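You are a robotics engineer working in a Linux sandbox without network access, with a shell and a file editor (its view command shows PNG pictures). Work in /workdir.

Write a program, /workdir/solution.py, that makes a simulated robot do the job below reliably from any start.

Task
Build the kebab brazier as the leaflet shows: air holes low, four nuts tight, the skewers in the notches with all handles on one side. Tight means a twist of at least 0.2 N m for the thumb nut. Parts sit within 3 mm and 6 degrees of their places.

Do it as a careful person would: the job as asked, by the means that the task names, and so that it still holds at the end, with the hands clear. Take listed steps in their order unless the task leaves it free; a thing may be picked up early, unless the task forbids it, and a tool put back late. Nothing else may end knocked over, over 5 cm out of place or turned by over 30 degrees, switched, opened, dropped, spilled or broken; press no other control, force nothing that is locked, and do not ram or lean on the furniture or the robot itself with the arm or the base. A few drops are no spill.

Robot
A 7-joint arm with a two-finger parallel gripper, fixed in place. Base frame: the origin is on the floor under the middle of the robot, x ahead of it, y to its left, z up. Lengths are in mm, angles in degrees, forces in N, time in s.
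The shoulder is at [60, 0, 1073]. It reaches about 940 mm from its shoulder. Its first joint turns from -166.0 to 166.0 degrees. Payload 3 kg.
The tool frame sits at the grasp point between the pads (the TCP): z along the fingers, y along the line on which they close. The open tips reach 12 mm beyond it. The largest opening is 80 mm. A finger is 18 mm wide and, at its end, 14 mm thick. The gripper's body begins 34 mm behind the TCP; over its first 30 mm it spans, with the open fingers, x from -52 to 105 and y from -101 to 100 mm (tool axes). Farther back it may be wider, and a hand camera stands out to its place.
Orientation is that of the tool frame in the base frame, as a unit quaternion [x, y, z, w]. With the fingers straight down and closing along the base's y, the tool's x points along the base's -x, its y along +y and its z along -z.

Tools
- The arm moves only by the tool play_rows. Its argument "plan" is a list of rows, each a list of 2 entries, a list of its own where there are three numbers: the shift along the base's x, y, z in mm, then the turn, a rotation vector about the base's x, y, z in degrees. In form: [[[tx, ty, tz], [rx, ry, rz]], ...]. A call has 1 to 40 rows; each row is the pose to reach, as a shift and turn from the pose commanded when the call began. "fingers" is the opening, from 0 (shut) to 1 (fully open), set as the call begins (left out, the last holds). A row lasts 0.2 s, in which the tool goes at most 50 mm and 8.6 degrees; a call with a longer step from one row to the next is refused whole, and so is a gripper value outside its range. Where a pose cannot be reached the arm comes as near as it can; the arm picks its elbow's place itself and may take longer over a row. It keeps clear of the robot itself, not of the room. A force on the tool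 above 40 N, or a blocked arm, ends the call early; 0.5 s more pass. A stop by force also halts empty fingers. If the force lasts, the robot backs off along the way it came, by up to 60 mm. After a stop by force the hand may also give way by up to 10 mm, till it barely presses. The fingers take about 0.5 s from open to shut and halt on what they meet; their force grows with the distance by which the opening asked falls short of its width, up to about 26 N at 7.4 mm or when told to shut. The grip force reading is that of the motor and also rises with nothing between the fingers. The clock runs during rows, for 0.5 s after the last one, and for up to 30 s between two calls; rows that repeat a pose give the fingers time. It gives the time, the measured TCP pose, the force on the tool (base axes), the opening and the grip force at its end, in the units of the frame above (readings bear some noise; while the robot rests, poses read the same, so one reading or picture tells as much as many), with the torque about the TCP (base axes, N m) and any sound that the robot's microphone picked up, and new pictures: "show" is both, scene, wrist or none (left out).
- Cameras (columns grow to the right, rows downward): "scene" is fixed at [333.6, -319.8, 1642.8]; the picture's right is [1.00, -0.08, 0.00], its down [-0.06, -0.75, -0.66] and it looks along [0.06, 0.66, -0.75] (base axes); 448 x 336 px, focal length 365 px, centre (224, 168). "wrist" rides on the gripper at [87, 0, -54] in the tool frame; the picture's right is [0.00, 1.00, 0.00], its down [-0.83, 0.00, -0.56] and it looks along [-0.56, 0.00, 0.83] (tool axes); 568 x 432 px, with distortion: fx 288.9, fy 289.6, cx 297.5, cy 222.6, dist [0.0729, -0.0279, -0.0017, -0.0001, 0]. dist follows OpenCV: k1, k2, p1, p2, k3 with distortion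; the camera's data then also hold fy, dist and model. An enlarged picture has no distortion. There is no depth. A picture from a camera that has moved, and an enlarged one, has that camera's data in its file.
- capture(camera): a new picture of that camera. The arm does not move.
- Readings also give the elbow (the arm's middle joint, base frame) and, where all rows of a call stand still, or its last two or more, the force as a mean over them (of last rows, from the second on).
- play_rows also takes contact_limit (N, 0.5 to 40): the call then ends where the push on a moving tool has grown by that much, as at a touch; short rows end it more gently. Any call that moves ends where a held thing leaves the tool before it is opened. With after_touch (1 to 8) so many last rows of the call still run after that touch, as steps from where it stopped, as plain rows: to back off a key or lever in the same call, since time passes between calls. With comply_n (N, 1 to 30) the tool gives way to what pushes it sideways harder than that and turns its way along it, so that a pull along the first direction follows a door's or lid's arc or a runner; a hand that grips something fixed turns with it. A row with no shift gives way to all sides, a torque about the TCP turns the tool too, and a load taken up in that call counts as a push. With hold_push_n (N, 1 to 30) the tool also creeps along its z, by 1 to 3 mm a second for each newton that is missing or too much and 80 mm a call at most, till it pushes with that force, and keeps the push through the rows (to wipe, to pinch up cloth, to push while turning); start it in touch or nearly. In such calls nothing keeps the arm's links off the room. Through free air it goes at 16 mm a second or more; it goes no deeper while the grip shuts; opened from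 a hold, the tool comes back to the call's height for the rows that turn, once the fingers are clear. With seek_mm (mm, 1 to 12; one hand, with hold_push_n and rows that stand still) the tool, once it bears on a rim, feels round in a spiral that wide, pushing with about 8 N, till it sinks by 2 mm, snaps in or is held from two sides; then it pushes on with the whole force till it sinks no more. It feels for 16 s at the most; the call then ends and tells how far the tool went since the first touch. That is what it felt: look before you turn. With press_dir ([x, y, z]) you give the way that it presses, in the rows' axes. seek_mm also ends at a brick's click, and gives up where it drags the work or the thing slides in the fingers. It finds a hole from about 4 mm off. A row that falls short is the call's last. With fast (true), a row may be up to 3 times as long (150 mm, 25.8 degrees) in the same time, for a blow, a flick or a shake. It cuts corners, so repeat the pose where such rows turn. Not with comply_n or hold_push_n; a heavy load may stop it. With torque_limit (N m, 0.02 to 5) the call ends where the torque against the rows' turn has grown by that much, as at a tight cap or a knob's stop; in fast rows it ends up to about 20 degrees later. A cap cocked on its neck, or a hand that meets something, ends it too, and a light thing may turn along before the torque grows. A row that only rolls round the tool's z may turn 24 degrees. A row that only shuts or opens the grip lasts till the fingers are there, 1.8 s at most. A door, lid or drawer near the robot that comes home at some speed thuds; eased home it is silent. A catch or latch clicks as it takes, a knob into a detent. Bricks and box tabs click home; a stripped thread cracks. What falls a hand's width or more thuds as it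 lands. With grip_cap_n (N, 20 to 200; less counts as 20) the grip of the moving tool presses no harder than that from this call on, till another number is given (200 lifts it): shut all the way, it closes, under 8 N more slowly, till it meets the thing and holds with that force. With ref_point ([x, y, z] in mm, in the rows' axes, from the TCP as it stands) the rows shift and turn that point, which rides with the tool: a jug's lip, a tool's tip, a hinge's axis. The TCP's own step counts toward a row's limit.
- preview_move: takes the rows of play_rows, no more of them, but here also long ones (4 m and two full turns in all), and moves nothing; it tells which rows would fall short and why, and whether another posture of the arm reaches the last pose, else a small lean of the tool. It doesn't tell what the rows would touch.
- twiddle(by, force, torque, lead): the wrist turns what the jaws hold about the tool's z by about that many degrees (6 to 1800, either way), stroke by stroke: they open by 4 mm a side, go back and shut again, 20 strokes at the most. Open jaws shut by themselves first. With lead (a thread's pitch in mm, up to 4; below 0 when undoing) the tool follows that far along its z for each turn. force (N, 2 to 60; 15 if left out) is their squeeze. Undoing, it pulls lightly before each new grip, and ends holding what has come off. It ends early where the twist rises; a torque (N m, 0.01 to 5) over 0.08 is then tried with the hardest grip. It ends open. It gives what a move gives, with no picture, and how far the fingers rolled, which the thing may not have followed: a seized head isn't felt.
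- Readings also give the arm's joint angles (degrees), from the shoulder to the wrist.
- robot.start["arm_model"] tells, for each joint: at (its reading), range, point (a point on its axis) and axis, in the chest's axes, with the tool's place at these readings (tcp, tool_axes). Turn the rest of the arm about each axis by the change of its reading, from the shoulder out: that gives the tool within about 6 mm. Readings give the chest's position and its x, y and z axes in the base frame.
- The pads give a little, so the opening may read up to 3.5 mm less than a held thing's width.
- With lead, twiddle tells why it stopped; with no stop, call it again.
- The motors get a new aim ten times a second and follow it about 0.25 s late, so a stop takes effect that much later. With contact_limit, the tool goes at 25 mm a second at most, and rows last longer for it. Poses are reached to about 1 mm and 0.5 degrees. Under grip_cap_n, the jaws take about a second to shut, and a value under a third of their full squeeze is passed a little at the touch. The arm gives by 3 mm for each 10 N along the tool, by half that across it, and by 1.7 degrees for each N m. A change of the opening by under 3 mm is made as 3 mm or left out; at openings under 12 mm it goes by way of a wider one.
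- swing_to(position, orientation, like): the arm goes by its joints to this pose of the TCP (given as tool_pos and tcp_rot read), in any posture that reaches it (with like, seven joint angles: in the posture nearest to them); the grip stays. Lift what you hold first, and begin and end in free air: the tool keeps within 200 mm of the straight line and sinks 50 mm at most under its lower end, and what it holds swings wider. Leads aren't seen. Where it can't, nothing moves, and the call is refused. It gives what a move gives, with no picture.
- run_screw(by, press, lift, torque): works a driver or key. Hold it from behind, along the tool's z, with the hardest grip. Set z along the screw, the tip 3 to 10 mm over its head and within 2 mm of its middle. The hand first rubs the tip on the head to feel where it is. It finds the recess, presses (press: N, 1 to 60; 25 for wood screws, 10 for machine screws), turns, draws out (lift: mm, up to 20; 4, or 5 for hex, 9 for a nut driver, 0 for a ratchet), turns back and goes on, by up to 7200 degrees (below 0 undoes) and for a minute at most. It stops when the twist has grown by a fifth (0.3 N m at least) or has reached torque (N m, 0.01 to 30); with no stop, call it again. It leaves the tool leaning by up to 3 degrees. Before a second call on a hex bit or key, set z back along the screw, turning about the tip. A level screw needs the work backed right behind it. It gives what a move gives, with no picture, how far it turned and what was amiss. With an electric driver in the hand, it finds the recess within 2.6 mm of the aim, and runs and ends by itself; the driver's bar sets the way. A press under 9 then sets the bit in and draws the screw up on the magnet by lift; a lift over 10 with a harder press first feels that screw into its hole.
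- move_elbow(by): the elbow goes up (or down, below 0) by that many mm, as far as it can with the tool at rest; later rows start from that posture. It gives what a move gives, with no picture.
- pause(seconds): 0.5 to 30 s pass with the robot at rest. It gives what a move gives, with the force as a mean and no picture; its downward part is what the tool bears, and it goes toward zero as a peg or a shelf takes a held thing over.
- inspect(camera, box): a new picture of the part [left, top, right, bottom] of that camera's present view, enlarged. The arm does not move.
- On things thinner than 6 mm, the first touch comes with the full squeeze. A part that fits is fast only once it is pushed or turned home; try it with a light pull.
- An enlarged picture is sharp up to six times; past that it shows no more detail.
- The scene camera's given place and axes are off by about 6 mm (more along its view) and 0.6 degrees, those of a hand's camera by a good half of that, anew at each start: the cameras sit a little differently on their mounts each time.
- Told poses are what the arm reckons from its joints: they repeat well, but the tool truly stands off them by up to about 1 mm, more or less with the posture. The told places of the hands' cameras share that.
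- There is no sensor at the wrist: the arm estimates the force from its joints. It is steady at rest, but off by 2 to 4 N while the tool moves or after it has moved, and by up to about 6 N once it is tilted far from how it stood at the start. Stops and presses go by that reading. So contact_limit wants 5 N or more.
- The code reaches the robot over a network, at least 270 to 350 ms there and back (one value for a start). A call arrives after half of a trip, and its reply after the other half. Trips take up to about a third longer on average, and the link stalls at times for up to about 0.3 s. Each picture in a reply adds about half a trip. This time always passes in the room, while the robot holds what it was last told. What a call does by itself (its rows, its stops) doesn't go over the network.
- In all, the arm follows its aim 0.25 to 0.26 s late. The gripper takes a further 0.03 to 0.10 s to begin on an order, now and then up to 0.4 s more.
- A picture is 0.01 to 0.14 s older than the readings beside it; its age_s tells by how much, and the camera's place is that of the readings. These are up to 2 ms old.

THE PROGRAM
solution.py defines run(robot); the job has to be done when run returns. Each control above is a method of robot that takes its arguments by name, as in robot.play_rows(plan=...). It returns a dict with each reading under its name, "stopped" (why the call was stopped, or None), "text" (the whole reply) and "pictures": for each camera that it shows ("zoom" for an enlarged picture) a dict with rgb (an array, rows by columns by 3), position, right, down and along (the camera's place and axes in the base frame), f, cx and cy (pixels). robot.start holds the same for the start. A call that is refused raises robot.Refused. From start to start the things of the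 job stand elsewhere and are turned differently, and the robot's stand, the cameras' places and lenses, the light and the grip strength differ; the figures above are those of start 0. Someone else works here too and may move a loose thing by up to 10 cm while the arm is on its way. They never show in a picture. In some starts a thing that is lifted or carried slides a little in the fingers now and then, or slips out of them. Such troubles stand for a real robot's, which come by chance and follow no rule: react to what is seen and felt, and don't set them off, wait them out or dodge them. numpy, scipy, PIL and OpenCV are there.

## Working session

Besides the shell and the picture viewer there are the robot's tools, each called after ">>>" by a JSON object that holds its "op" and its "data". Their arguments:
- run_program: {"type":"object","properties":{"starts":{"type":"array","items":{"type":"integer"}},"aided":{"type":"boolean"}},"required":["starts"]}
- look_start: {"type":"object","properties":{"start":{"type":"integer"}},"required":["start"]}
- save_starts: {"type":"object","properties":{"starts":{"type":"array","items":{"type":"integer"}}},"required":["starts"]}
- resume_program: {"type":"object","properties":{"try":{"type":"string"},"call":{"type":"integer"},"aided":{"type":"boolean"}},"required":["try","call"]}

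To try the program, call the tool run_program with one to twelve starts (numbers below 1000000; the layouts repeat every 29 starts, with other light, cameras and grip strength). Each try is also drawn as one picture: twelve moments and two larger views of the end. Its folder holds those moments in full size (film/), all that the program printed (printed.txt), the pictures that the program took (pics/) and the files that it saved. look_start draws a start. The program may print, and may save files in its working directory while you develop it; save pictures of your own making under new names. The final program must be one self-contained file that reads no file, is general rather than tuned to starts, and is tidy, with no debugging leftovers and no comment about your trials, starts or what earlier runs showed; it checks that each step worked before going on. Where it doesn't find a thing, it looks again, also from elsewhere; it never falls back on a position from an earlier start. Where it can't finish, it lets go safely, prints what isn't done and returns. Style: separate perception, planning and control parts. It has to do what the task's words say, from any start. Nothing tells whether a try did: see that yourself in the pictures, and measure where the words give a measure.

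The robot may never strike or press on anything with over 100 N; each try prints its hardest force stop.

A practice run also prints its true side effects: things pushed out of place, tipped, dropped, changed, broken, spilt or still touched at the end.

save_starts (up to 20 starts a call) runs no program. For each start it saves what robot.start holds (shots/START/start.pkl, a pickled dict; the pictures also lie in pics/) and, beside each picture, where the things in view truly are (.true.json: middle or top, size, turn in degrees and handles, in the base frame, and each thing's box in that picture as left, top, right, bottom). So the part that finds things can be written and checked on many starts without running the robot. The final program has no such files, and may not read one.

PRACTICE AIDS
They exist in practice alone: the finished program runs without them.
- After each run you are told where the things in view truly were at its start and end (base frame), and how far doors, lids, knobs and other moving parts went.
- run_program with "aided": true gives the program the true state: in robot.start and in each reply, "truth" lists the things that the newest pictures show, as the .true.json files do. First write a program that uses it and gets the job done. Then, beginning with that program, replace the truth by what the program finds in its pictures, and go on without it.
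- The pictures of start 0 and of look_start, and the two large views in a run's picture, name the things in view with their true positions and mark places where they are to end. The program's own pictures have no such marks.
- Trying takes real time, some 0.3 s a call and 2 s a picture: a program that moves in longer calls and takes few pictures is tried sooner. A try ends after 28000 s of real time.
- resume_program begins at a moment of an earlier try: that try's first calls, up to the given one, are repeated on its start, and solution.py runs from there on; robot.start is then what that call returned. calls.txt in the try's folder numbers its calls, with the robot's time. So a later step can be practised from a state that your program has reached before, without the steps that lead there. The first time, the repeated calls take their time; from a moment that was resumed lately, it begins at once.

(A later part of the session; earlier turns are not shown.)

```bash
cd /workdir && cat src/60_planner.py
```

```text
# ----------------------------------------------------------------------------
# Planning: which thing to take, how, and by what way
# ----------------------------------------------------------------------------

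Hold = namedtuple("Hold", "frame tool opening cost")
Plan = namedtuple("Plan", "action thing grip pick place outcome cost")
SEAT, PARK, TURN, TOW, DRAG, TIGHTEN = "seat", "park", "turn", "tow", "drag", "tighten"
APPROACH = 40.0


def first(options):
    return next(filter(None, options), None)


def backed(tool, length):
    """Where the hand comes from on its way to a grip: from above, or along its fingers if it leans far over."""
    back = UP if lean_of(tool) < 47 else -tool[:3, 2]
    return pose(length * unit(back - (back @ tool[:3, 1]) * tool[:3, 1])) @ tool


def is_under(lower, upper):
    return np.linalg.norm((upper - lower)[:2, 3]) < 2


def swept(plan, *holds):
    """The room that the hand and the thing take up at some holds of a plan."""
    load = plan.thing.kind.solid.at(inverse(plan.grip.tool))
    return Solid.union((HAND_BODY + finger_solid(hold.opening) + load).at(backed(hold.tool, length))
                       for hold in holds for length in (0, APPROACH))


class Obstacles:
    """The table and the things on it."""

    HORIZON = 15.0

    def __init__(self, scene, *without):
        self.clouds = [np.ascontiguousarray(thing.skin.T) for thing in scene.things if thing not in without]
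        self.lows = np.array([cloud.min(1) for cloud in self.clouds]) - self.HORIZON
        self.highs = np.array([cloud.max(1) for cloud in self.clouds]) + self.HORIZON
        self.table = scene.table

    def gap(self, solid, with_table=True):
        corners = np.vstack(solid.corners())
        low, high = corners.min(0), corners.max(0)
        gaps = [self.HORIZON, low[2] - self.table if with_table else np.inf]
        for index in np.flatnonzero(np.all((self.lows < high) & (self.highs > low), axis=1)):
            cloud = self.clouds[index]
            near = np.all((cloud > low[:, None] - self.HORIZON) & (cloud < high[:, None] + self.HORIZON), axis=0)
            gaps.append(solid.gap(cloud[:, near]))
        return min(gaps)


class TableMap:
    """How far each spot lies from the nearest thing, and how far within the ground that is known to be table."""

    CELL = 4.0

    def __init__(self, scene, *without):
        self.table = scene.table
        self.origin = scene.ground.min(0) - 10 * self.CELL
        inside = np.zeros(((scene.ground.max(0) - self.origin) / self.CELL + 10).astype(int)[::-1], np.uint8)
        cv2.fillConvexPoly(inside, np.int32(self.cells(scene.ground)), 1)
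        free = np.ones_like(inside)
        taken = np.int32(self.cells(np.hstack(Obstacles(scene, *without).clouds).T))
        taken = taken[np.all((taken >= 0) & (taken < inside.shape[::-1]), axis=1)]
        free[taken[:, 1], taken[:, 0]] = 0
        self.rooms = cv2.distanceTransform(free, cv2.DIST_L2, 3) * self.CELL * inside
        self.depths = cv2.distanceTransform(inside, cv2.DIST_L2, 3) * self.CELL

    def cells(self, points):
        return (points[..., :2] - self.origin) / self.CELL

    def room(self, points):
        return sample(self.rooms, self.cells(points))

    def depth(self, points):
        return sample(self.depths, self.cells(points))

    def free_spots(self, stride):
        spots = np.argwhere(self.rooms[::stride, ::stride] > 15)[:, ::-1] * stride * self.CELL + self.origin
        return np.c_[spots, np.full(len(spots), self.table)]


class Planner:
    CRUISE = 135.0
    HANDLING = 6.0
    AWKWARD = 20.0
    TOW_LIMIT = 40.0
    LEANS = (0, 2.5, -2.5, 5, -5, 7.5, -7.5)
    PICK_SLACKS = (20.0, 15.0, 10.0)
    RELEASE_SLACKS = (13.0, 9.0)

    def __init__(self, kinematics, scene):
        self.kinematics = kinematics
        self.scene = scene

    def aloft(self, tool, load=NOTHING):
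        """The pose straight over another in which hand and load clear all that stands on the table."""
        solid = (HAND_BODY + finger_solid(40) + load).at(tool)
        return shift(z=self.scene.table + max(self.CRUISE, self.scene.top + 15) - lowest(solid)) @ tool

    def is_handy(self, tool):
        """Whether a pose is worth trying at all."""
        return (lean_of(tool) < 92 and roll_of(tool) < 42 and self.kinematics.slack(tool) > 0
                and lowest(HAND_BODY.at(tool)) > self.scene.table + 3)

    def strain(self, tool):
        """How near a pose takes the arm to its limits; None if beyond them."""
        joints = self.kinematics.solve(tool)
        if joints is None:
            return None
        return (3 * ramp(self.kinematics.leeway(joints), 3 * Kinematics.JOINT_MARGIN, 0).sum() + abs(joints[2]) / 15
                + 5 * ramp(self.kinematics.slack(tool), 15, 0))

    def try_hold(self, kind, frame, grip, obstacles, slacks):
        """The hand on a thing that lies at a pose, if it gets there and away again."""
        tool = frame @ grip.tool
        if not self.is_handy(tool):
            return None
        ready = backed(tool, APPROACH)
        body = obstacles.gap(Solid.union(HAND_BODY.at(each) for each in (tool, backed(tool, 25), shift(z=60) @ ready)))
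        if body < 3:
            return None
        way = [tool, backed(tool, 25), shift(z=30) @ ready]
        gaps = {slack: obstacles.gap(Solid.union(finger_solid(grip.width + slack).at(each) for each in way))
                for slack in slacks}
        slack = max(slacks, key=lambda each: min(gaps[each], each / 2) + each / 100)
        if gaps[slack] < 0.5 - grip.sink:
            return None
        load = kind.solid.at(inverse(grip.tool))
        tops = [self.aloft(each, load) for each in ([tool] if is_under(tool, ready) else [tool, ready])]
        body = min(body, *(obstacles.gap(HAND_BODY.at(top)) for top in tops))
        strains = [self.strain(each) for each in [tool] + tops] if body >= 3 else [None]
        if None in strains:
            return None
        cost = (max(strains) + 12 * ramp(body, 11, 3) ** 2 + 12 * ramp(gaps[slack], 4.5, 0.5) ** 2
                + 6 * ramp(lean_of(tool), 47, 90) + roll_of(tool) / 10)
        return Hold(frame, tool, grip.width + slack, cost)

    def hold(self, kind, frame, grip, obstacles, slacks, leans=(0,)):
        """The best hold on any of a thing's twins; a plate may lean a little in its slot."""
        best = None
        for lean, twin in product(leans, kind.twins(frame)):
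            leaning = twin @ turn(x=lean)
            if (best is None or best.cost > max(abs(lean), 0.5)) and (not lean or tilt_of(leaning) < 7.5):
                hold = self.try_hold(kind, leaning, grip, obstacles, slacks)
                if hold is not None and (best is None or hold.cost + abs(lean) < best.cost):
                    best = hold._replace(cost=hold.cost + abs(lean))
        return best

    def pick(self, thing, grip, obstacles):
        """The best hold on a thing as it lies. The jaws square up a rail on its side, or a plate that is pinched."""
        frame, roll = thing.pose, np.degrees(np.arctan2(thing.pose[2, 1], thing.pose[2, 2]))
        squaring = turn(x=90 * np.sign(roll) - roll)
        if thing.kind is RAIL and abs(roll) > 90:
            frame = frame @ about((0, 7 * np.sign(roll), 3), squaring)
        elif grip.sink and abs(abs(roll) - 90) < 14:
            frame = frame @ about((0, 0, 60 * (abs(roll) > 90)), squaring)
        slotted = thing.carrier is not None and thing.carrier.kind is RACK and tilt_of(frame) < 12
        hold = self.hold(thing.kind, frame, grip, obstacles, self.PICK_SLACKS, self.LEANS if slotted else (0,))
        doubt = (8 * sum(grip is failed for failed in thing.failed_grips)
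                 + 30 * (thing.kind is SKEWER and thing.fallen and grip.width > 10))
        return hold and hold._replace(cost=hold.cost + doubt)

    def righting(self, plate):
        """Grips and holds on a leaning plate that stand it up about its lower edge as the jaws close."""
        roll = np.degrees(np.arctan2(plate.pose[2, 1], plate.pose[2, 2]))
        if plate.kind not in PLATES or not 12 < abs(roll) < 75:
            return []
        around, rest, picks = Obstacles(self.scene), Obstacles(self.scene, plate), []
        for grip, way in product(RIGHTING_GRIPS, (0, 12, 24, 34)):
            frame = plate.pose @ turn(x=-np.clip(roll, -way, way))
            slack = min(2 * plate.kind.size[2] * np.sin(np.radians(way)) + 20, 76)
            hold = self.hold(plate.kind, frame, grip, around, [slack])
            closing = Solid.union(finger_solid(opening) for opening in spaced(0, slack, 13))
            if hold is not None and rest.gap(closing.at(hold.tool)) > 2:
                picks.append((grip, hold._replace(cost=hold.cost + way / 6)))
        return picks

    def direct(self, thing):
        """The best way to take a thing straight to a free seat, or None."""
        around, rest, best = Obstacles(self.scene), Obstacles(self.scene, thing), None
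        seats = self.free_seats(thing.kind, [other for other in self.scene.loose(thing.kind) if other is not thing])
        for grip in sorted(GRIPS[thing.kind], key=lambda each: each.cost):
            if best is not None and grip.cost + 2 >= best.cost:
                break
            pick = self.pick(thing, grip, around) if grip.exact else None
            for rank, seat in enumerate(seats if pick else ()):
                cost = grip.cost + pick.cost + 5 * rank
                if best is None or cost < best.cost:
                    place = self.hold(thing.kind, seat, grip, rest, self.RELEASE_SLACKS)
                    if place is not None and (best is None or cost + place.cost < best.cost):
                        outcome = Thing(thing.kind, place.frame, self.scene.base)
                        best = Plan(SEAT, thing, grip, pick, place, outcome, cost + place.cost)
        return best

    def free_seats(self, kind, waiting=()):
        """The seats that are still empty, those farthest from the waiting things first."""
        return sorted(self.scene.vacant(kind),
                      key=lambda seat: -min((distance(seat, thing.pose) for thing in waiting), default=0))

    def slack_nuts(self):
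        return [nut for nut in self.scene.of_kind(NUT) if nut.carrier is self.scene.base and not nut.tight]

    def is_open(self, step):
        return bool(self.scene.vacant(step) or step is NUT and self.slack_nuts())

    def first_open(self, last):
        """The first step up to another that is not done, or None."""
        return first(step for step in STEPS[:STEPS.index(last) + 1] if self.is_open(step))

    def next_move(self, step):
        """The next thing to do toward a step, or None if the arm can get at none of its things."""
        begun = len(self.scene.vacant(step)) < len(SEATS[step])
        loose = self.scene.loose(step)
        return (first(map(self.tightening, self.slack_nuts())) or self.tidying(step)
                or not begun and (self.clearing(step) or self.towing(step)) or self.seating(step)
                or first(map(self.aside, loose)) or self.towing(step)
                or first(self.unblocking(thing, last_resort=False) or self.dragging(thing) for thing in loose)
                or first(map(self.unblocking, loose)))

    def seating(self, step):
        """What to put in next: an easy thing, and one near the base before the work is in its way."""
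        return min(filter(None, map(self.direct, self.scene.loose(step))), default=None,
                   key=lambda plan: plan.cost + 50 * self.is_covered(plan.thing)
                   + distance(plan.thing.pose, self.scene.base.pose) / 25)

    def tightening(self, nut):
        hold = self.hold(NUT, nut.pose, GRIPS[NUT][0], Obstacles(self.scene, nut), self.RELEASE_SLACKS)
        return hold and Plan(TIGHTEN, nut, GRIPS[NUT][0], hold, hold, nut, hold.cost)

    def tidying(self, step):
        """A way to take up what has fallen: a thing of this step, or any that lies on the work."""
        def taking(thing):
            return thing.kind is step and self.direct(thing) or self.aside(thing)

        inside = [thing for thing in self.scene.loose(*STEPS) if self.scene.is_over_base(thing)]
        return (first(map(taking, inside)) or first(map(self.unblocking, inside))
                or first(taking(thing) for thing in self.scene.loose(step) if thing.fallen and thing not in inside))

    def unblocking(self, thing, last_resort=True):
        """A way to set aside what keeps the hand from a thing; for a plate, as a last resort, the seated ones too."""
        near = [other for other in self.scene.of_kind(*STEPS)
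                if other is not thing and other.solid.gap(thing.skin.T) < 110]
        loose = [other for other in near if other.carrier is not self.scene.base]
        choices = [[other] for other in loose] + [loose] * (len(loose) > 1)
        if last_resort and thing.kind in PLATES:
            walls = [other for other in near if other not in loose and other.kind in PLATES]
            choices += [loose + [wall] for wall in walls] + [loose + walls] * (len(walls) > 1)
        for gone in choices:
            planner = self.supposing(gone)
            freed = planner.direct(thing) or planner.aside(thing) or last_resort and planner.dragging(thing)
            rooms = [swept(freed, freed.pick, freed.place), swept(freed, freed.pick)] if freed else []
            plan = first(self.aside(other, keep_clear=room) for room in rooms for other in gone
                         if room.gap(other.skin.T) < 6)
            if plan is not None:
                return plan
        return None

    def presses(self, thing):
        """Grips and holds with the tips of the shut fingers on a thing's middle."""
        around, picks = Obstacles(self.scene), []
        for yaw, pitch in product(range(0, 360, 20), (0, 15, -15, 30, -30, 42)):
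            tool = downward(thing.centre + 70 * UP, yaw, pitch)
            tool = pose(tool[:3, 3] - transform(tool, (-9 * np.sign(pitch), 0, 12))) @ tool
            for _ in range(8):
                tool = shift(z=1 - finger_solid(0).at(tool).gap(thing.skin.T)) @ tool
            grip = Grip(inverse(thing.pose) @ tool, 0, abs(pitch) / 5, False, 2.5)
            picks.append((grip, self.try_hold(thing.kind, thing.pose, grip, around, [0])))
        return sorted(((grip, pick) for grip, pick in picks if pick), key=lambda entry: entry[0].cost + entry[1].cost)

    def drags(self, thing):
        """The ways to slide a thing with the fingertips onto open table where the hand can take it, the short first."""
        chart, rest, picks = TableMap(self.scene, thing), Obstacles(self.scene, thing), self.presses(thing)
        lying = laid_down(self.scene, thing.kind, thing.pose)
        footprint, gliding = spread_out(transform(lying, thing.kind.skin), 30), thing.solid.at(shift(z=5))
        leeway = min(rest.gap(gliding, with_table=False) - 1, 2)
        for length, way in product((25, 45, 70, 100, 140, 190, 250), range(0, 360, 15)) if picks else ():
< truncated lines 280-285 >
....fallen = True
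            onward = self.supposing([thing], [outcome]).prospect(outcome)
            for grip, pick in picks if onward < np.inf else ():
                holds = (self.try_hold(thing.kind, pull @ thing.pose, grip, rest, [0]) for pull in pulls[::-2])
                place = next(holds)
                if place and all(holds):
                    yield Plan(DRAG, thing, grip, pick, place, outcome, grip.cost + pick.cost + onward + length / 10)
                    break

    def dragging(self, thing):
        return min(islice(self.drags(thing), 8), default=None, key=lambda plan: plan.cost)

    def supposing(self, gone=(), added=()):
        return Planner(self.kinematics, self.scene.supposing(gone, added))

    def at_step(self, kind):
        """A planner for the time when the steps before one are done."""
        earlier = STEPS[:STEPS.index(kind)]
        return self.supposing(self.scene.loose(*earlier), [Thing(each, seat, self.scene.base) for each in earlier
                                                           for seat in self.free_seats(each)])

    def outlook(self, thing):
        """What it will cost to take a thing straight to its seat, as the last of its step."""
        others = [other for other in self.scene.loose(thing.kind) if other is not thing]
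        seats = self.free_seats(thing.kind, [thing])[:len(others)]
        seated = [Thing(thing.kind, seat, self.scene.base) for seat in seats]
        plan = self.at_step(thing.kind).supposing(others, seated).direct(thing)
        return np.inf if plan is None else plan.cost

    def prospect(self, thing, rank=np.inf):
        """The same, with halts below a rank on the way if need be."""
        cost = self.outlook(thing)
        plan = self.aside(thing, rank) if cost == np.inf and (thing.fallen or thing.carrier is None) else None
        return cost if plan is None else plan.cost + self.HANDLING

    def clearing(self, step):
        """A way to set aside a thing that the work of a step would hem in, or None."""
        later = STEPS[STEPS.index(step) + 1:]
        for thing in self.scene.loose(*later):
            if thing.carrier is None and self.scene.base.solid.gap(thing.skin.T) < 130:
                cost = self.outlook(thing)
                now = self.aside(thing) if cost > self.AWKWARD else None
                if now is not None and now.cost + self.HANDLING < cost:
                    then = self.at_step(later[0]).aside(thing)
                    if then is None or then.cost > now.cost + 4:
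                        return now
        return None

    def berths(self, thing, stance, count=14):
        """Some free spots on the table for a thing in a stance, the roomiest first."""
        chart = TableMap(self.scene, thing)
        spots = chart.free_spots(3)
        away = np.linalg.norm((spots - self.scene.base.centre)[:, :2], axis=1)
        radii = np.linalg.norm((spots - self.kinematics.shoulder)[:, :2], axis=1)
        appeal = (40 * ramp(away, 120, 240) - np.maximum(np.abs(radii - 590) - 110, 0)
                  - 50 * ramp(chart.depth(spots), 70, 0))
        footprint = spread_out(transform(stance, thing.kind.skin), 30)
        yaws = np.arange(0, 360 / min(thing.kind.folds, 4) if tilt_of(stance) < 1 else 360, 22.5)
        rooms = np.array([chart.room(spots[:, None] + transform(turn(z=yaw), footprint)).min(1) for yaw in yaws])
        worth = np.where(rooms > 14, np.minimum(rooms, 60) + appeal, -np.inf)
        for _ in range(count):
            way, spot = np.unravel_index(worth.argmax(), worth.shape)
            if np.isinf(worth[way, spot]):
                return
            yield level_pose(*spots[spot], yaws[way])
            alike, near = np.abs(wrap(yaws - yaws[way])) < 50, np.linalg.norm(spots - spots[spot], axis=1) < 50
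            worth[np.ix_(alike, near)] = -np.inf

    def sites(self, thing, stop, crowded=False):
        """The spots for a halt, the most promising first. In a crowded rack a plate may stand out over an end."""
        if stop.site is TABLE:
            return self.berths(thing, stop.release)
        if stop.site is WALLS:
            walls = [each for each in self.scene.riders(self.scene.base) if each.kind in PLATES]
            bearers = [self.scene.base] + walls
            spots = [level_pose(0, y, FLOOR + 60, yaw) for y, yaw in product((0, 12, -12), (0, 180)) if len(walls) == 4]
        else:
            room = (RACK.size[0] - np.ptp(transform(stop.release, thing.kind.skin)[:, 0])) / 2 - 5
            xs = [*(spaced(-room, room, 45) if room > 5 else [0]), *both(RACK.size[0] / 2 - 18) * crowded]
            bearers = [self.scene.rack]
            spots = [level_pose(x, SLOT_PITCH * slot, SLOT_FLOOR, yaw)
                     for x, slot, yaw in product(xs, (-1, 0, 1), (0, 180))]
        others = Obstacles(self.scene, thing, *bearers)
        spots = [spot for spot in (bearers[0].pose @ spot for spot in spots)
                 if others.gap(thing.kind.solid.at(spot @ stop.release), with_table=False) > 6]
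        return sorted(spots, key=lambda spot: self.kinematics.radius(spot[:3, 3]))

    def aside(self, thing, rank=np.inf, keep_clear=NOTHING):
        """A way to set a thing down, turned over if need be, that brings it nearer to its seat; or None."""
        around = Obstacles(self.scene)
        picks = [(grip, self.pick(thing, grip, around)) for grip in GRIPS[thing.kind]] + self.righting(thing)
        picks = sorted(((grip, pick) for grip, pick in picks if pick), key=lambda entry: entry[0].cost + entry[1].cost)
        return first(self.halting(thing, picks, stop, keep_clear)
                     for stop in HALTS[thing.kind] if picks and stop.rank < rank)

    def halting(self, thing, picks, stop, keep_clear):
        """The best way to one kind of halt with one of some picks, or None."""
        kind, rest, best = thing.kind, Obstacles(self.scene, thing), None
        plain = stop is HALTS[kind][0] and stop.site is TABLE
        for spot in self.sites(thing, stop, keep_clear is not NOTHING and not stop.rank):
            if keep_clear.gap(transform(spot @ stop.rest, kind.skin).T) < 8:
                continue
            usable = [(grip, pick) for grip, pick in picks
                      if any(self.is_handy(twin @ grip.tool) for twin in kind.twins(spot @ stop.release))][:24]
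            places = [(grip, pick, self.hold(kind, spot @ stop.release, grip, rest, self.RELEASE_SLACKS))
                      for grip, pick in usable]
            ways = [(grip.cost + pick.cost + place.cost, grip, pick, place) for grip, pick, place in places if place]
            cost, grip, pick, place = min(ways, default=(np.inf, None, None, None), key=lambda way: way[0])
            if cost < (np.inf if best is None else best.cost):
                outcome = Thing(kind, place.frame if plain else spot @ stop.rest,
                                self.scene.rack if stop.site is SLOT else None)
                outcome.fallen = not plain
                onward = self.supposing([thing], [outcome]).prospect(outcome, stop.rank)
                if cost + onward < (np.inf if best is None else best.cost):
                    best = Plan(PARK if plain else TURN, thing, grip, pick, place, outcome, cost + onward)
                    if cost + onward < usable[0][0].cost + usable[0][1].cost + (6 if plain else 20 + 30 * stop.rank):
                        break
        return best

    def refuges(self, thing, tool):
        """Where a thing can be set down that is held with the tool at a pose on it, and the carrier there."""
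        kind, rack, obstacles = thing.kind, self.scene.rack, Obstacles(self.scene)
        grip = min(GRIPS[kind], key=lambda each: distance(each.tool, tool) + angle(each.tool, tool))._replace(tool=tool)
        was = Thing(kind, thing.stand)
        if is_slotted(was, rack):
            homes = [(rack.pose @ in_slot(kind, inverse(rack.pose) @ was.pose), SLOT)]
        else:
            homes = [] if self.scene.is_over_base(was) else [(was.pose, TABLE)]
        halts = ((spot @ stop.release, stop.site) for stop in HALTS[kind] for spot in self.sites(thing, stop))
        for frame, site in chain(homes, halts):
            leans = self.LEANS[:5] if site is SLOT else (0,)
            hold = self.hold(kind, frame, grip, obstacles, self.RELEASE_SLACKS, leans)
            if hold is not None:
                yield hold, rack if site is SLOT else None

    def towing(self, step):
        """A way to draw the rack nearer by one of its plates, if it stands too far or in the way; or None."""
        rack = self.scene.rack
        plates = [plate for plate in self.scene.riders(rack) if tilt_of(plate.pose) < 12]
        wanted = [thing for thing in self.scene.loose(step)
                  if rack.solid.gap(thing.skin.T) < 100 and self.prospect(thing) > (25 if thing in plates else 60)]
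        if not wanted:
            return None
        limit = self.TOW_LIMIT - distance(rack.pose, rack.home)
        inward = -rack.pose[:3, 1] * np.sign(rack.pose[:3, 1] @ (rack.centre - self.kinematics.shoulder))
        around, rest = Obstacles(self.scene), Obstacles(self.scene, rack, *plates)
        firm = Obstacles(self.scene, rack, *plates, *self.scene.loose(GRATE, RAIL))
        picks = [(plate, grip, self.pick(plate, grip, around)) for plate, grip in product(plates, TOW_GRIPS)]
        plans = []
        for length in np.arange(10, limit + 1, 5):
            pull = pose(inward * length)
            if firm.gap(rack.solid.at(pull), with_table=False) < 3:
                break
            moved = Thing(RACK, pull @ rack.pose)
            riders = {plate: Thing(plate.kind, pull @ plate.pose, moved) for plate in plates}
            planner = self.supposing([rack, *plates], [moved, *riders.values()])
            onward = max(planner.prospect(riders.get(thing, thing)) for thing in wanted)
            onward += length / 5 + 8 * (rest.gap(rack.solid.at(pull), with_table=False) < 3)
            for plate, grip, pick in picks if onward < np.inf else ():
                place = pick and self.try_hold(plate.kind, pull @ pick.frame, grip, rest, self.RELEASE_SLACKS)
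                if place:
                    lever = abs((plate.centre - rack.centre) @ rack.pose[:3, 0])
                    plans.append(Plan(TOW, plate, grip, pick, place, riders[plate],
                                      grip.cost + pick.cost + onward + lever / 3))
        return min(plans, default=None, key=lambda plan: plan.cost)

    def is_covered(self, thing):
        """Whether another thing lies over it."""
        over = Solid.union(thing.solid.grown(-2).at(shift(z=height)) for height in (12, 24, 36))
        return any(over.contains(other.skin).any() for other in self.scene.things
                   if other is not thing and other.kind not in (BASE, RACK, REST, LEAFLET)
                   and np.linalg.norm(other.centre - thing.centre) < 250)

    def route(self, joints, goal, load, opening):
        """The stops of a way through free air."""
        hand, obstacles = HAND_BODY + finger_solid(opening) + load, Obstacles(self.scene)
        start = self.kinematics.forward(joints)
        needed = min(10.0, obstacles.gap(hand.at(start)) - 2, obstacles.gap(hand.at(goal)) - 2)

        def is_free(stops):
            postures = [joints] + [self.kinematics.solve(stop) for stop in stops]
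            if any(posture is None for posture in postures):
                return False
            return all(obstacles.gap(hand.at(tool)) >= needed for before, after in zip(postures, postures[1:])
                       for tool in self.kinematics.way(before, after, 5))

        def drawn_in(tool, rise):
            inward = max(self.kinematics.radius(tool[:3, 3]) - 580, 0) * heading(self.kinematics.azimuth(tool[:3, 3]))
            return pose(rise * UP - inward) @ tool

        for stops in ([goal], [drawn_in(goal, 40), goal], [drawn_in(start, 40), goal],
                      *[[drawn_in(start, rise), drawn_in(goal, rise), goal] for rise in (40, 110, 190)]):
            if is_free(stops):
                return stops
        raise NoWay("there is no free way for the arm")

    def safe_line(self, start, end, width):
        """The corners of a line that keeps a load over bare table, well within its edges and off the other things."""
        chart = TableMap(self.scene)
        spots = np.vstack([end, start, chart.free_spots(12)])[:, :2]
        steps = spots[None] - spots[:, None]
        points = spots[:, None, None] + steps[:, :, None] * spaced(0.02, 0.98, 0.04)[:, None]
        radii = np.linalg.norm(points - self.kinematics.shoulder[:2], axis=-1)
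        risks = (1 + 6 * ramp(chart.depth(points), 80, 0) + 5 * ramp(chart.room(points) - width / 2, 35, 0)
                 + 8 * ramp(np.abs(radii - 560), 170, 230))
        onward = dijkstra(risks.mean(2) * np.linalg.norm(steps, axis=2) + 30, indices=0, return_predecessors=True)[1]
        line = [1]
        while line[-1]:
            line.append(onward[line[-1]])
        return spots[line]

    def low_way(self, joints, goal, load, opening):
        """Close-set poses that carry a load to a goal no higher than need be; None if there is no such way."""
        corners, last = np.vstack(load.corners()), self.kinematics.solve(goal)
        if last is None:
            return None
        middle, reach = corners.mean(0), np.linalg.norm(corners, axis=1).max()
        hand, obstacles = HAND_BODY + finger_solid(opening), Obstacles(self.scene)
        swaying = hand + load.grown(5 + reach / 16)
        start = self.kinematics.forward(joints)
        line = self.safe_line(transform(start, middle), transform(goal, middle), min(reach, 100))
        run = np.r_[0, np.cumsum(np.linalg.norm(np.diff(line, axis=0), axis=1))]
        way = []
        for share in spaced(0, 1, 1 / max(run[-1] / 20, np.abs(last - joints).max() / 4, 1)):
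            spot = np.array([*(np.interp(share * run[-1], run, column) for column in line.T), self.scene.table])
            tool = self.kinematics.forward(joints + share * (last - joints))
            tool = turn(z=self.kinematics.azimuth(spot) - self.kinematics.azimuth(transform(tool, middle))) @ tool
            tool = self.aloft(pose(spot - transform(tool, middle)) @ tool, load)
            if obstacles.gap((hand + load).at(tool)) < 8:
                return None
            while obstacles.gap(swaying.at(shift(z=-8) @ tool)) >= 12:
                tool = shift(z=-8) @ tool
            way.append(tool)
        heights = np.array([tool[2, 3] for tool in way])
        heights[[0, -1]] = np.maximum(heights[[0, -1]], (start[2, 3], goal[2, 3]))
        apart = np.abs(np.subtract.outer(*2 * [np.arange(len(way))]))
        eased = np.max(heights - 24 * np.maximum(apart - 1, 0), axis=1)
        way = [shift(z=height - tool[2, 3]) @ tool for tool, height in zip(way, eased)]
        return way if all(self.kinematics.solve(tool) is not None for tool in way[::3]) else None
```

```bash
cd /workdir && cat src/55_grips.py src/70_arm.py dev/tail_log.py dev/tail_notight.py
```

```text
# ----------------------------------------------------------------------------
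# Planning: the ways to take each thing, and the ways to set it down short of its seat
# ----------------------------------------------------------------------------

Grip = namedtuple("Grip", "tool width cost exact sink")
PITCHES = (0, 6, -6, 13, -13, 21, -21, 32, 45)
FINE_PITCHES = (*PITCHES, 17, -17, 26, -26, 38)
TURNING_PITCHES = (0, 10, -10, 20, -20, -26, 30, -35, 38, 45, -45)


def grips(width, spots, pitches=PITCHES, rolls=(0,), yaws=(0,), exact=True):
    """Grips in a thing's own frame: at each spot (x, height of the fingertips, cost) with each lean of the tool.

    Only an exact grip serves to put the thing in its seat; the others serve to set it aside.
    """
    found = []
    for (x, tips, cost), pitch, roll, yaw in product(spots, pitches, rolls, yaws):
        tool = downward((x, 0, 0), yaw, pitch, roll)
        rise = tips - transform(tool, box(both(9), [0], [12]))[:, 2].min()
        found.append(Grip(shift(z=rise) @ tool, width, cost + abs(pitch) / 5 + abs(roll) / 2, exact, 0.0))
    return found


def turning_grips(lying, width, spots, sink=0.0, yaws=(0, 180)):
    """Grips on a thing that lies otherwise than it should; the hand goes on by sink if it touches nothing."""
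    return [grip._replace(tool=inverse(lying) @ grip.tool, cost=10 + grip.cost / 2, sink=sink)
            for grip in grips(width, spots, TURNING_PITCHES, yaws=yaws, exact=False)]


def plate_grips(kind, spots, high):
    """By the faces at the top edge, just barely where another leans on it, or by its long edges where it lies flat."""
    flat, overturned, along = kind.resting(turn(x=90)), kind.resting(turn(x=180)), (0, 25, -25)
    return (grips(3, spots, PITCHES[:7]) + grips(3, [spots[0], high], (32, -32, 45, -45), exact=False)
            + grips(3, [(0, 52.5, 20), (0, 55, 30)], [0], exact=False)
            + turning_grips(flat, 60, [(x, -4, abs(x) / 4) for x in along])
            + turning_grips(flat, 60, [(x, 0.7, 8 + abs(x) / 4) for x in along], sink=2.5)
            + turning_grips(overturned, 3, [(0, 44, 0)]))


GRIPS = {POST: grips(22, [(0, 42, 0), (0, 45, 4)], FINE_PITCHES)
         + grips(22, [(0, 48, 12)], FINE_PITCHES, exact=False)
         + grips(31, [(0, 42, 14), (0, 46, 18)], FINE_PITCHES, yaws=(22, -22, 45), exact=False)
         + turning_grips(POST.resting(turn(y=90)), 22, [(14, 3, 0), (0, 3, 4), (20, 8, 6), (-18, 6, 12)])
         + turning_grips(POST.resting(turn(y=90)), 62, [(0, 3, 30)], yaws=both(90))
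         + turning_grips(POST.resting(turn(y=180)), 22, [(0, 42, 0)]),
         LONG_PLATE: plate_grips(LONG_PLATE, [(27, 42, 0), (36, 42, 3)], (0, 42, 3)),
         SHORT_PLATE: plate_grips(SHORT_PLATE, [(0, 44, 0)], (24, 44, 3)),
         GRATE: grips(8, [(0, 35, 0)]) + grips(8, [(0, 41, 8)], exact=False),
         RAIL: grips(6, [(0, 8.5, 0)]) + grips(6, [(19, 9, 12), (-19, 9, 12)], exact=False)
         + turning_grips(shift(0, 3, 11) @ turn(x=90), 6, [(0, 16, 0)]),
         NUT: grips(26, [(0, 14, 0)], [0]) + grips(26, [(0, 14, 0)], FINE_PITCHES[1:], exact=False)
         + turning_grips(NUT.resting(turn(y=90)), 26, [(6, 4, 0), (6, 8, 4)])
         + turning_grips(NUT.resting(turn(y=90)), 26, [(0, 4, 30)], yaws=both(90))
         + turning_grips(NUT.resting(turn(y=180)), 26, [(0, 1.5, 0), (0, 5, 8)]),
         SKEWER: grips(16, [(-70, -6, 0), (-90, -6, 5), (-105, -6, 10)], PITCHES, (0, 10, -10, 20, -20), (0, 180))
         + grips(5, [(5, -6, 10), (-35, -5, 13), (45, -6, 13), (5, -4.5, 14), (45, -3.2, 20)], PITCHES, (0,), (0, 180))}
RIGHTING_GRIPS = grips(3, [(x, 30, 10 + abs(x) / 4) for x in range(-42, 43, 6)], (0, 13, -13), exact=False)
TOW_GRIPS = grips(3, [(0, 26, 0)], [0]) + grips(3, [(0, 38, 2), (30, 38, 8)], PITCHES[:5])

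Halt = namedtuple("Halt", "rank site release rest")
TABLE, SLOT, WALLS = "table", "slot of the rack", "top of the walls"


def halt(kind, rank, release, rest=None, site=TABLE):
    """Let go in one attitude, a thing comes to rest in another; rank is how many more halts it may need."""
    return Halt(rank, site, kind.resting(release), kind.resting(release if rest is None else rest))


HALTS = {POST: [halt(POST, 0, turn()), halt(POST, 1, turn(y=90))],
         GRATE: [halt(GRATE, 0, turn())],
         RAIL: [halt(RAIL, 0, turn()), halt(RAIL, 0, turn(x=50), turn(), WALLS), halt(RAIL, 1, turn(x=90))],
         NUT: [halt(NUT, 0, turn()), halt(NUT, 0, turn(y=15), turn()),
               *[halt(NUT, 1, turn(y=tilt), turn(y=73)) for tilt in (73, 90, 108)], halt(NUT, 2, turn(y=180))],
         SKEWER: [halt(SKEWER, 0, SKEWER.stances[0])],
         **{kind: [halt(kind, 0, turn(), site=SLOT), halt(kind, 1, turn(y=90), site=SLOT), halt(kind, 2, turn(x=90))]
            for kind in PLATES}}
# ----------------------------------------------------------------------------
# Control: the arm and the gripper
# ----------------------------------------------------------------------------

class Arm:
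    """Moves to absolute poses and keeps the latest readings."""

    FULL_OPENING = 80.0
    ROW_TIME = 0.2
    MOST_ROWS = 40
    LONGEST_ROW, WIDEST_ROW = 48.0, 8.2

    def __init__(self, robot):
        self.robot = robot
        self.kinematics = Kinematics(robot.start)
        self.read(robot.start)
        self.aim = self.pose.copy()

    def read(self, reply):
        self.pose = pose(reply["tool_pos"], Rotation.from_quat(reply["tcp_rot"]).as_matrix())
        self.joints = np.array(reply["joint angles"], float)
        self.opening = reply["opening"]
        self.stopped = reply.get("stopped")

    def order(self, control, aim, **arguments):
        try:
            self.read(control(**arguments))
        except self.robot.Refused as refusal:
            raise Setback(f"the robot refused a move: {refusal}") from refusal
        self.aim = self.pose.copy() if self.stopped or aim is None else aim.copy()

    def swing(self, tool):
        """Go by the joints to a pose; row by row along the same way if the robot finds none."""
        joints = self.kinematics.solve(tool)
        try:
            self.order(self.robot.swing_to, tool, position=tool[:3, 3].tolist(), like=joints.tolist(),
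                       orientation=Rotation.from_matrix(tool[:3, :3]).as_quat().tolist())
        except Setback:
            self.trace(self.kinematics.way(self.joints, joints, 2.5)[1:] + [tool])
        if not self.stopped:
            self.order(self.robot.pause, tool, seconds=0.5)

    def play(self, poses, opening=None, **options):
        if opening is not None:
            options["fingers"] = float(np.clip(opening / self.FULL_OPENING, 0, 1))
        plan = [[(row[:3, 3] - self.aim[:3, 3]).tolist(), rotation_between(self.aim, row).tolist()] for row in poses]
        self.order(self.robot.play_rows, poses[-1], plan=plan, **options)

    def trace(self, poses):
        """Go through some poses, with rows put in between those that lie too far apart."""
        rows = []
        for before, after in zip([self.aim] + poses, poses):
            count = 1 + int(max(distance(before, after) / self.LONGEST_ROW, angle(before, after) / self.WIDEST_ROW))
            rows += [blend(before, after, (index + 1) / count) for index in range(count)]
        for start in range(0, len(rows), self.MOST_ROWS):
            self.play(rows[start:start + self.MOST_ROWS])
            if self.stopped:
                break

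    def slide(self, tool, speed=120.0, **options):
        """Go straight to a pose, easing in and out."""
        rows = max(distance(self.aim, tool) / (speed * self.ROW_TIME), angle(self.aim, tool) / 5.0, 1.0)
        rows = min(int(np.ceil(rows)), self.MOST_ROWS - 1)
        shares = 0.5 - 0.5 * np.cos(np.pi * np.arange(1, rows + 1) / rows)
        self.play([blend(self.aim, tool, share) for share in shares] + [tool], **options)

    def set_opening(self, width):
        """A stop by force halts the fingers too, so they are told again."""
        for _ in range(3):
            self.play([self.aim] * 4, opening=width)
            if not self.stopped:
                break

    def feel(self, width):
        """Bear down on a rim and feel round for the way in."""
        self.play([self.aim] * 3, hold_push_n=8, seek_mm=width, press_dir=[0, 0, -1])
        self.aim = self.pose.copy()

    def pinch(self):
        """Shut the fingers with their tips pressed on what lies under them."""
        for opening, rows in ((None, 3), (0, 7)):
            self.play([self.aim] * rows, opening, hold_push_n=6, press_dir=[0, 0, -1])
            self.aim = self.pose.copy()

    def rub(self, way):
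        """Go a level way with the fingertips pressed on what lies under them."""
        shares = spaced(0, 1, max(8 / np.linalg.norm(way), 1 / (self.MOST_ROWS - 5)))
        self.play([pose(share * way) @ self.aim for share in (0, 0, *shares, 1)], hold_push_n=6, press_dir=[0, 0, -1])
        self.aim = self.pose.copy()

    def twiddle(self, **arguments):
        self.order(self.robot.twiddle, None, **arguments)


class Eye:
    """The camera on the hand."""

    def __init__(self, robot, arm):
        self.robot = robot
        self.arm = arm
        self.lens = View(robot.start["pictures"]["wrist"])
        self.mount = inverse(arm.pose) @ self.lens.told
        self.correction = np.eye(4)
        self.balance = np.ones(3)

    def shoot(self, part=None):
        """A picture, or an enlarged part of it, placed by the tool's own reading."""
        if part is None:
            picture = self.robot.capture(camera="wrist")["pictures"]["wrist"]
        else:
            picture = self.robot.inspect(camera="wrist", box=part)["pictures"]["zoom"]
        return Shot(dict(picture, position=(self.arm.pose @ self.mount)[:3, 3]), self.arm.pose, self.arm.opening)

    def view(self, shot):
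        return View(shot.picture, self.correction, self.balance, finger_solid(shot.opening).at(shot.tool))

    def look(self):
        return self.view(self.shoot())

    def look_closely(self, points, margin=40):
        """A view that is enlarged round some points."""
        whole = self.lens.size
        pixels = self.lens.pixels(transform(inverse(self.arm.pose @ self.mount @ self.correction), points))
        pixels = np.clip(pixels, margin, whole - margin)
        share = np.max((np.ptp(pixels, axis=0) + 2 * margin) / whole)
        if share > 0.85:
            return self.look()
        corner = np.clip((pixels.min(0) + pixels.max(0) - whole * share) / 2, 0, whole * (1 - share))
        return self.view(self.shoot(np.r_[corner, corner + whole * share].astype(int).tolist()))
import pickle, time, traceback, sys
LOG=open('out.txt','w'); REC=dict(shots=[],events=[]); G={}
np.set_printoptions(suppress=True,precision=1,linewidth=220)
def P(*a): print('%4.0f'%G.get('clock',0),*a,file=LOG,flush=True)
NAMES={'post':'corner post','rail':'notched rail','grate':'coal grate','skewer':'short skewer','long plate':'long plate','short plate':'short plate','nut':'thumb nut'}
def terr(kind,frame):
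    T=[t for t in G.get('truth') or [] if t['name']==NAMES.get(kind.name)]
    if not T: return ''
    c=transform(frame,kind.middle); t=min(T,key=lambda t:np.linalg.norm(c-t['centre']))
    return 'ERR %s yaw %.1f tilt %.0f/%s'%(c-t['centre'],wrap(yaw_of(frame)-t['yaw']-(90 if kind is SKEWER else 0),360/kind.folds),tilt_of(frame),t.get('tilt'))
def six(a,b):
    d=inverse(a)@b; return np.r_[d[:3,3],rotation_between(np.eye(4),d)]
class Spy:
    def __init__(s,r): s.r=r; s.start=r.start; s.Refused=r.Refused; s.n=0
    def __getattr__(s,name):
        f=getattr(s.r,name)
        def call(**k):
            s.n+=1; rep=f(**k); G['clock']=rep.get('clock',G.get('clock',0)); G['n']=s.n; G['rep']=rep
            if name in('capture','inspect'): G['truth']=rep.get('truth')
            if name=='twiddle': P('  twiddle',k,'rolled',rep.get('fingers rolled'),'z %.1f'%(rep['tool_pos'][2]-740),rep['stopped'])
            elif rep.get('stopped') and 'contact_limit' not in k: P('  STOP',name,rep['stopped'],np.array(rep['tool_pos']))
            if 'thud' in rep['text'] or 'crack' in rep['text']: P('  SOUND',[l for l in rep['text'].split('\n') if 'thud' in l or 'crack' in l])
            return rep
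        return call
def wrapm(cls,name,before=None,after=None):
    f=getattr(cls,name) if isinstance(cls,type) else globals()[name]
    def g(*a,**k):
        if before: before(*a,**k)
        r=f(*a,**k)
        if after: after(r,*a,**k)
        return r
    if isinstance(cls,type): setattr(cls,name,g)
    else: globals()[name]=g
def snap(sc): return [(t.kind.name,t.pose.copy(),t.carrier and t.carrier.kind.name) for t in sc.things]
def ev(what,thing,fit,sc=None,**k): REC['events'].append(dict(what=what,shot=len(REC['shots'])-1,kind=thing.kind.name,guess=thing.pose.copy(),fit=tuple(fit),scene=sc and snap(sc),**k))
def pitch(t): return round(np.degrees(np.arctan2(t[2,0],-t[2,2])))
def pd(p): return 'w%d x%d p%d r%d>p%d r%d t%d'%(p.grip.width,p.grip.tool[0,3],pitch(p.pick.tool),roll_of(p.pick.tool),pitch(p.place.tool),roll_of(p.place.tool),tilt_of(p.place.frame))
def state(sc,eye):
    T=sc.things+sc.lost
    return dict(things=snap(sc),lost=[(t.kind.name,t.pose,None) for t in sc.lost],extra=[dict(fallen=t.fallen,tight=t.tight,home=t.home) for t in T],ground=sc.ground,table=sc.table,corr=eye.correction,bal=eye.balance,mount=eye.mount)
def on_shot(r,eye,*a):
    G['eye']=eye; REC['shots'].append(dict(n=G['n'],pic={k:v for k,v in r.picture.items() if k!='rgb'},tool=r.tool,opening=r.opening,truth=G.get('truth')))
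def on_plan(h,p):
    pickle.dump(state(h.scene,h.eye),open('state%d.pkl'%G['n'],'wb'))
    Bi=inverse(h.scene.base.pose); G['Bi']=Bi
    P('PLAN #%d'%G['n'],p.action,p.thing.kind.name,transform(Bi,p.thing.pose[:3,3]).round(),'->',transform(Bi,p.place.frame[:3,3]).round(),pd(p),'cost %.0f'%p.cost,'open',p.pick.opening,p.place.opening)
def on_look(b,t):
    st=state(b.scene,b.eye); st['suspect']=(t.kind.name,t.pose,t.fallen,b.scene.things.index(t) if t in b.scene.things else None); pickle.dump(st,open('state%d.pkl'%G['n'],'wb'))
def on_review(sc,views,t):
    REC.setdefault('reviews',[]).append(dict(shots=[s['n'] for s in REC['shots'][-len(views):]],scene=snap(sc),lost=[(x.kind.name,x.pose) for x in sc.lost],suspect=(t.kind.name,t.pose.copy(),sc.things.index(t) if t in sc.things else None),ground=sc.ground)); G['quiet']=True; P('REVIEW #%d'%G['n'],t.kind.name)
def on_settle(r,sc,t,frame,views):
    G['truth']=[x for s in REC['shots'][-len(views):] for x in s['truth'] or []]
    P('  FOUND',t.kind.name,transform(inverse(sc.base.pose),t.centre).round(),'tilt %.0f'%tilt_of(t.pose),t.carrier and t.carrier.kind.name,terr(t.kind,t.pose))
wrapm(Eye,'shoot',after=on_shot)
wrapm(Handler,'carry_out',before=on_plan)
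wrapm(None,'track_standing',after=lambda r,sc,t,v,s,held=None:(ev('standing',t,r,sc,held=held and (held.frames,held.halves)),P('  chk' if G.get('quiet') else '  see #%d'%G['n'],t.kind.name,'%d/%d'%r[1:],six(t.pose,r.pose)[[0,1,3,5]],terr(t.kind,r.pose))))
for _n in('track_base','track_holder'): wrapm(None,_n,after=lambda r,sc,c,v,g,held=NOTHING,asides=():(ev('base',c,r,sc,held=(held.frames,held.halves)),P('  '+c.kind.name,'#%d'%G['n'],'%d/%d'%r[1:],six(c.pose,r.pose)[[0,1,5]])))
wrapm(None,'review',before=on_review,after=lambda r,sc,v,t:(G.update(quiet=False),sc.lost and P('  LOST',[x.kind.name for x in sc.lost],[(x['centre'],x.get('tilt')) for s in REC['shots'][-len(v):][:1] for x in s['truth'] or [] if x['name']==NAMES[sc.lost[0].kind.name]])))
wrapm(None,'settle',after=on_settle)
wrapm(None,'seek_fallen',after=lambda r,sc,k,*a:P('  seek',k.name,'%d/%d'%r[1:]))
wrapm(Builder,'look_into',before=on_look)
wrapm(None,'track_held',after=lambda r,sc,t,v,tool,*a:(ev('held',t,r),P('  held #%d'%G['n'],'%d/%d'%r[1:],six(tool,r.pose@inverse(t.pose)@tool),terr(t.kind,r.pose))))
wrapm(Handler,'inspect',before=lambda h,t:P('  inspect',terr(t.kind,t.pose)))
wrapm(Handler,'lower',after=lambda r,h,tool,push:P('  lower',push,'gap %.1f'%r,'F',np.array(G['rep']['wrist_force']),'o',h.arm.opening,(h.arm.stopped or '')[:30]))
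wrapm(Arm,'feel',after=lambda r,a,w:P('  feel',G['rep'].get('the tool went since the first touch'),(a.stopped or '')[17:70]))
wrapm(Handler,'grasp',after=lambda r,h,p:P('  grasped',h.arm.opening))
_adv=Builder.advance
def _advance(b,step):
    try: _adv(b,step)
    except Setback as s:
        P('SETBACK #%d'%G['n'],s,[transform(inverse(b.scene.base.pose),t.centre).round() for t in s.suspects[:2]]); raise
Builder.advance=_advance
wrapm(Handler,'put_down',before=lambda h:P('PUTDOWN #%d'%G['n'],h.held.kind.name))
wrapm(Handler,'let_go',before=lambda h:P('LETGO #%d'%G['n'],h.held.kind.name))
wrapm(None,'has_swung',after=lambda r,*a:r and P('  swung'))
def final_report(sc,T):
    Bi=inverse(sc.base.pose); out=[]
    for kind in STEPS:
        for t in T or []:
            if t['name']==NAMES[kind.name]:
                c=transform(Bi,t['centre']); e=min((c-transform(s,kind.middle) for s in SEATS[kind]),key=np.linalg.norm); out.append('%s %.1f t%s'%(kind.name[:5],np.linalg.norm(e),t.get('tilt')))
    P('FINAL',out)
plain_run=run
def run(robot):
    t0=time.process_time()
    try: plain_run(Spy(robot))
    except Exception: P(traceback.format_exc()); raise
    finally:
        P('END cpu %.0f'%(time.process_time()-t0))
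        if 'eye' in G: REC.update(corr=G['eye'].correction,bal=G['eye'].balance)
        REC['start']={k:v for k,v in robot.start.items()}; pickle.dump(REC,open('rec.pkl','wb'))
_build=Builder.build
def _logged_build(b):
    try: _build(b)
    except Setback: raise
    except Exception: P('Error',traceback.format_exc()); raise
Builder.build=_logged_build
wrapm(Handler,'roll_flat',before=lambda h,t:P('  ROLLFLAT',terr(t.kind,t.pose)))
def _tighten(self,plan): plan.thing.tight=True
Handler.tighten=_tighten
```

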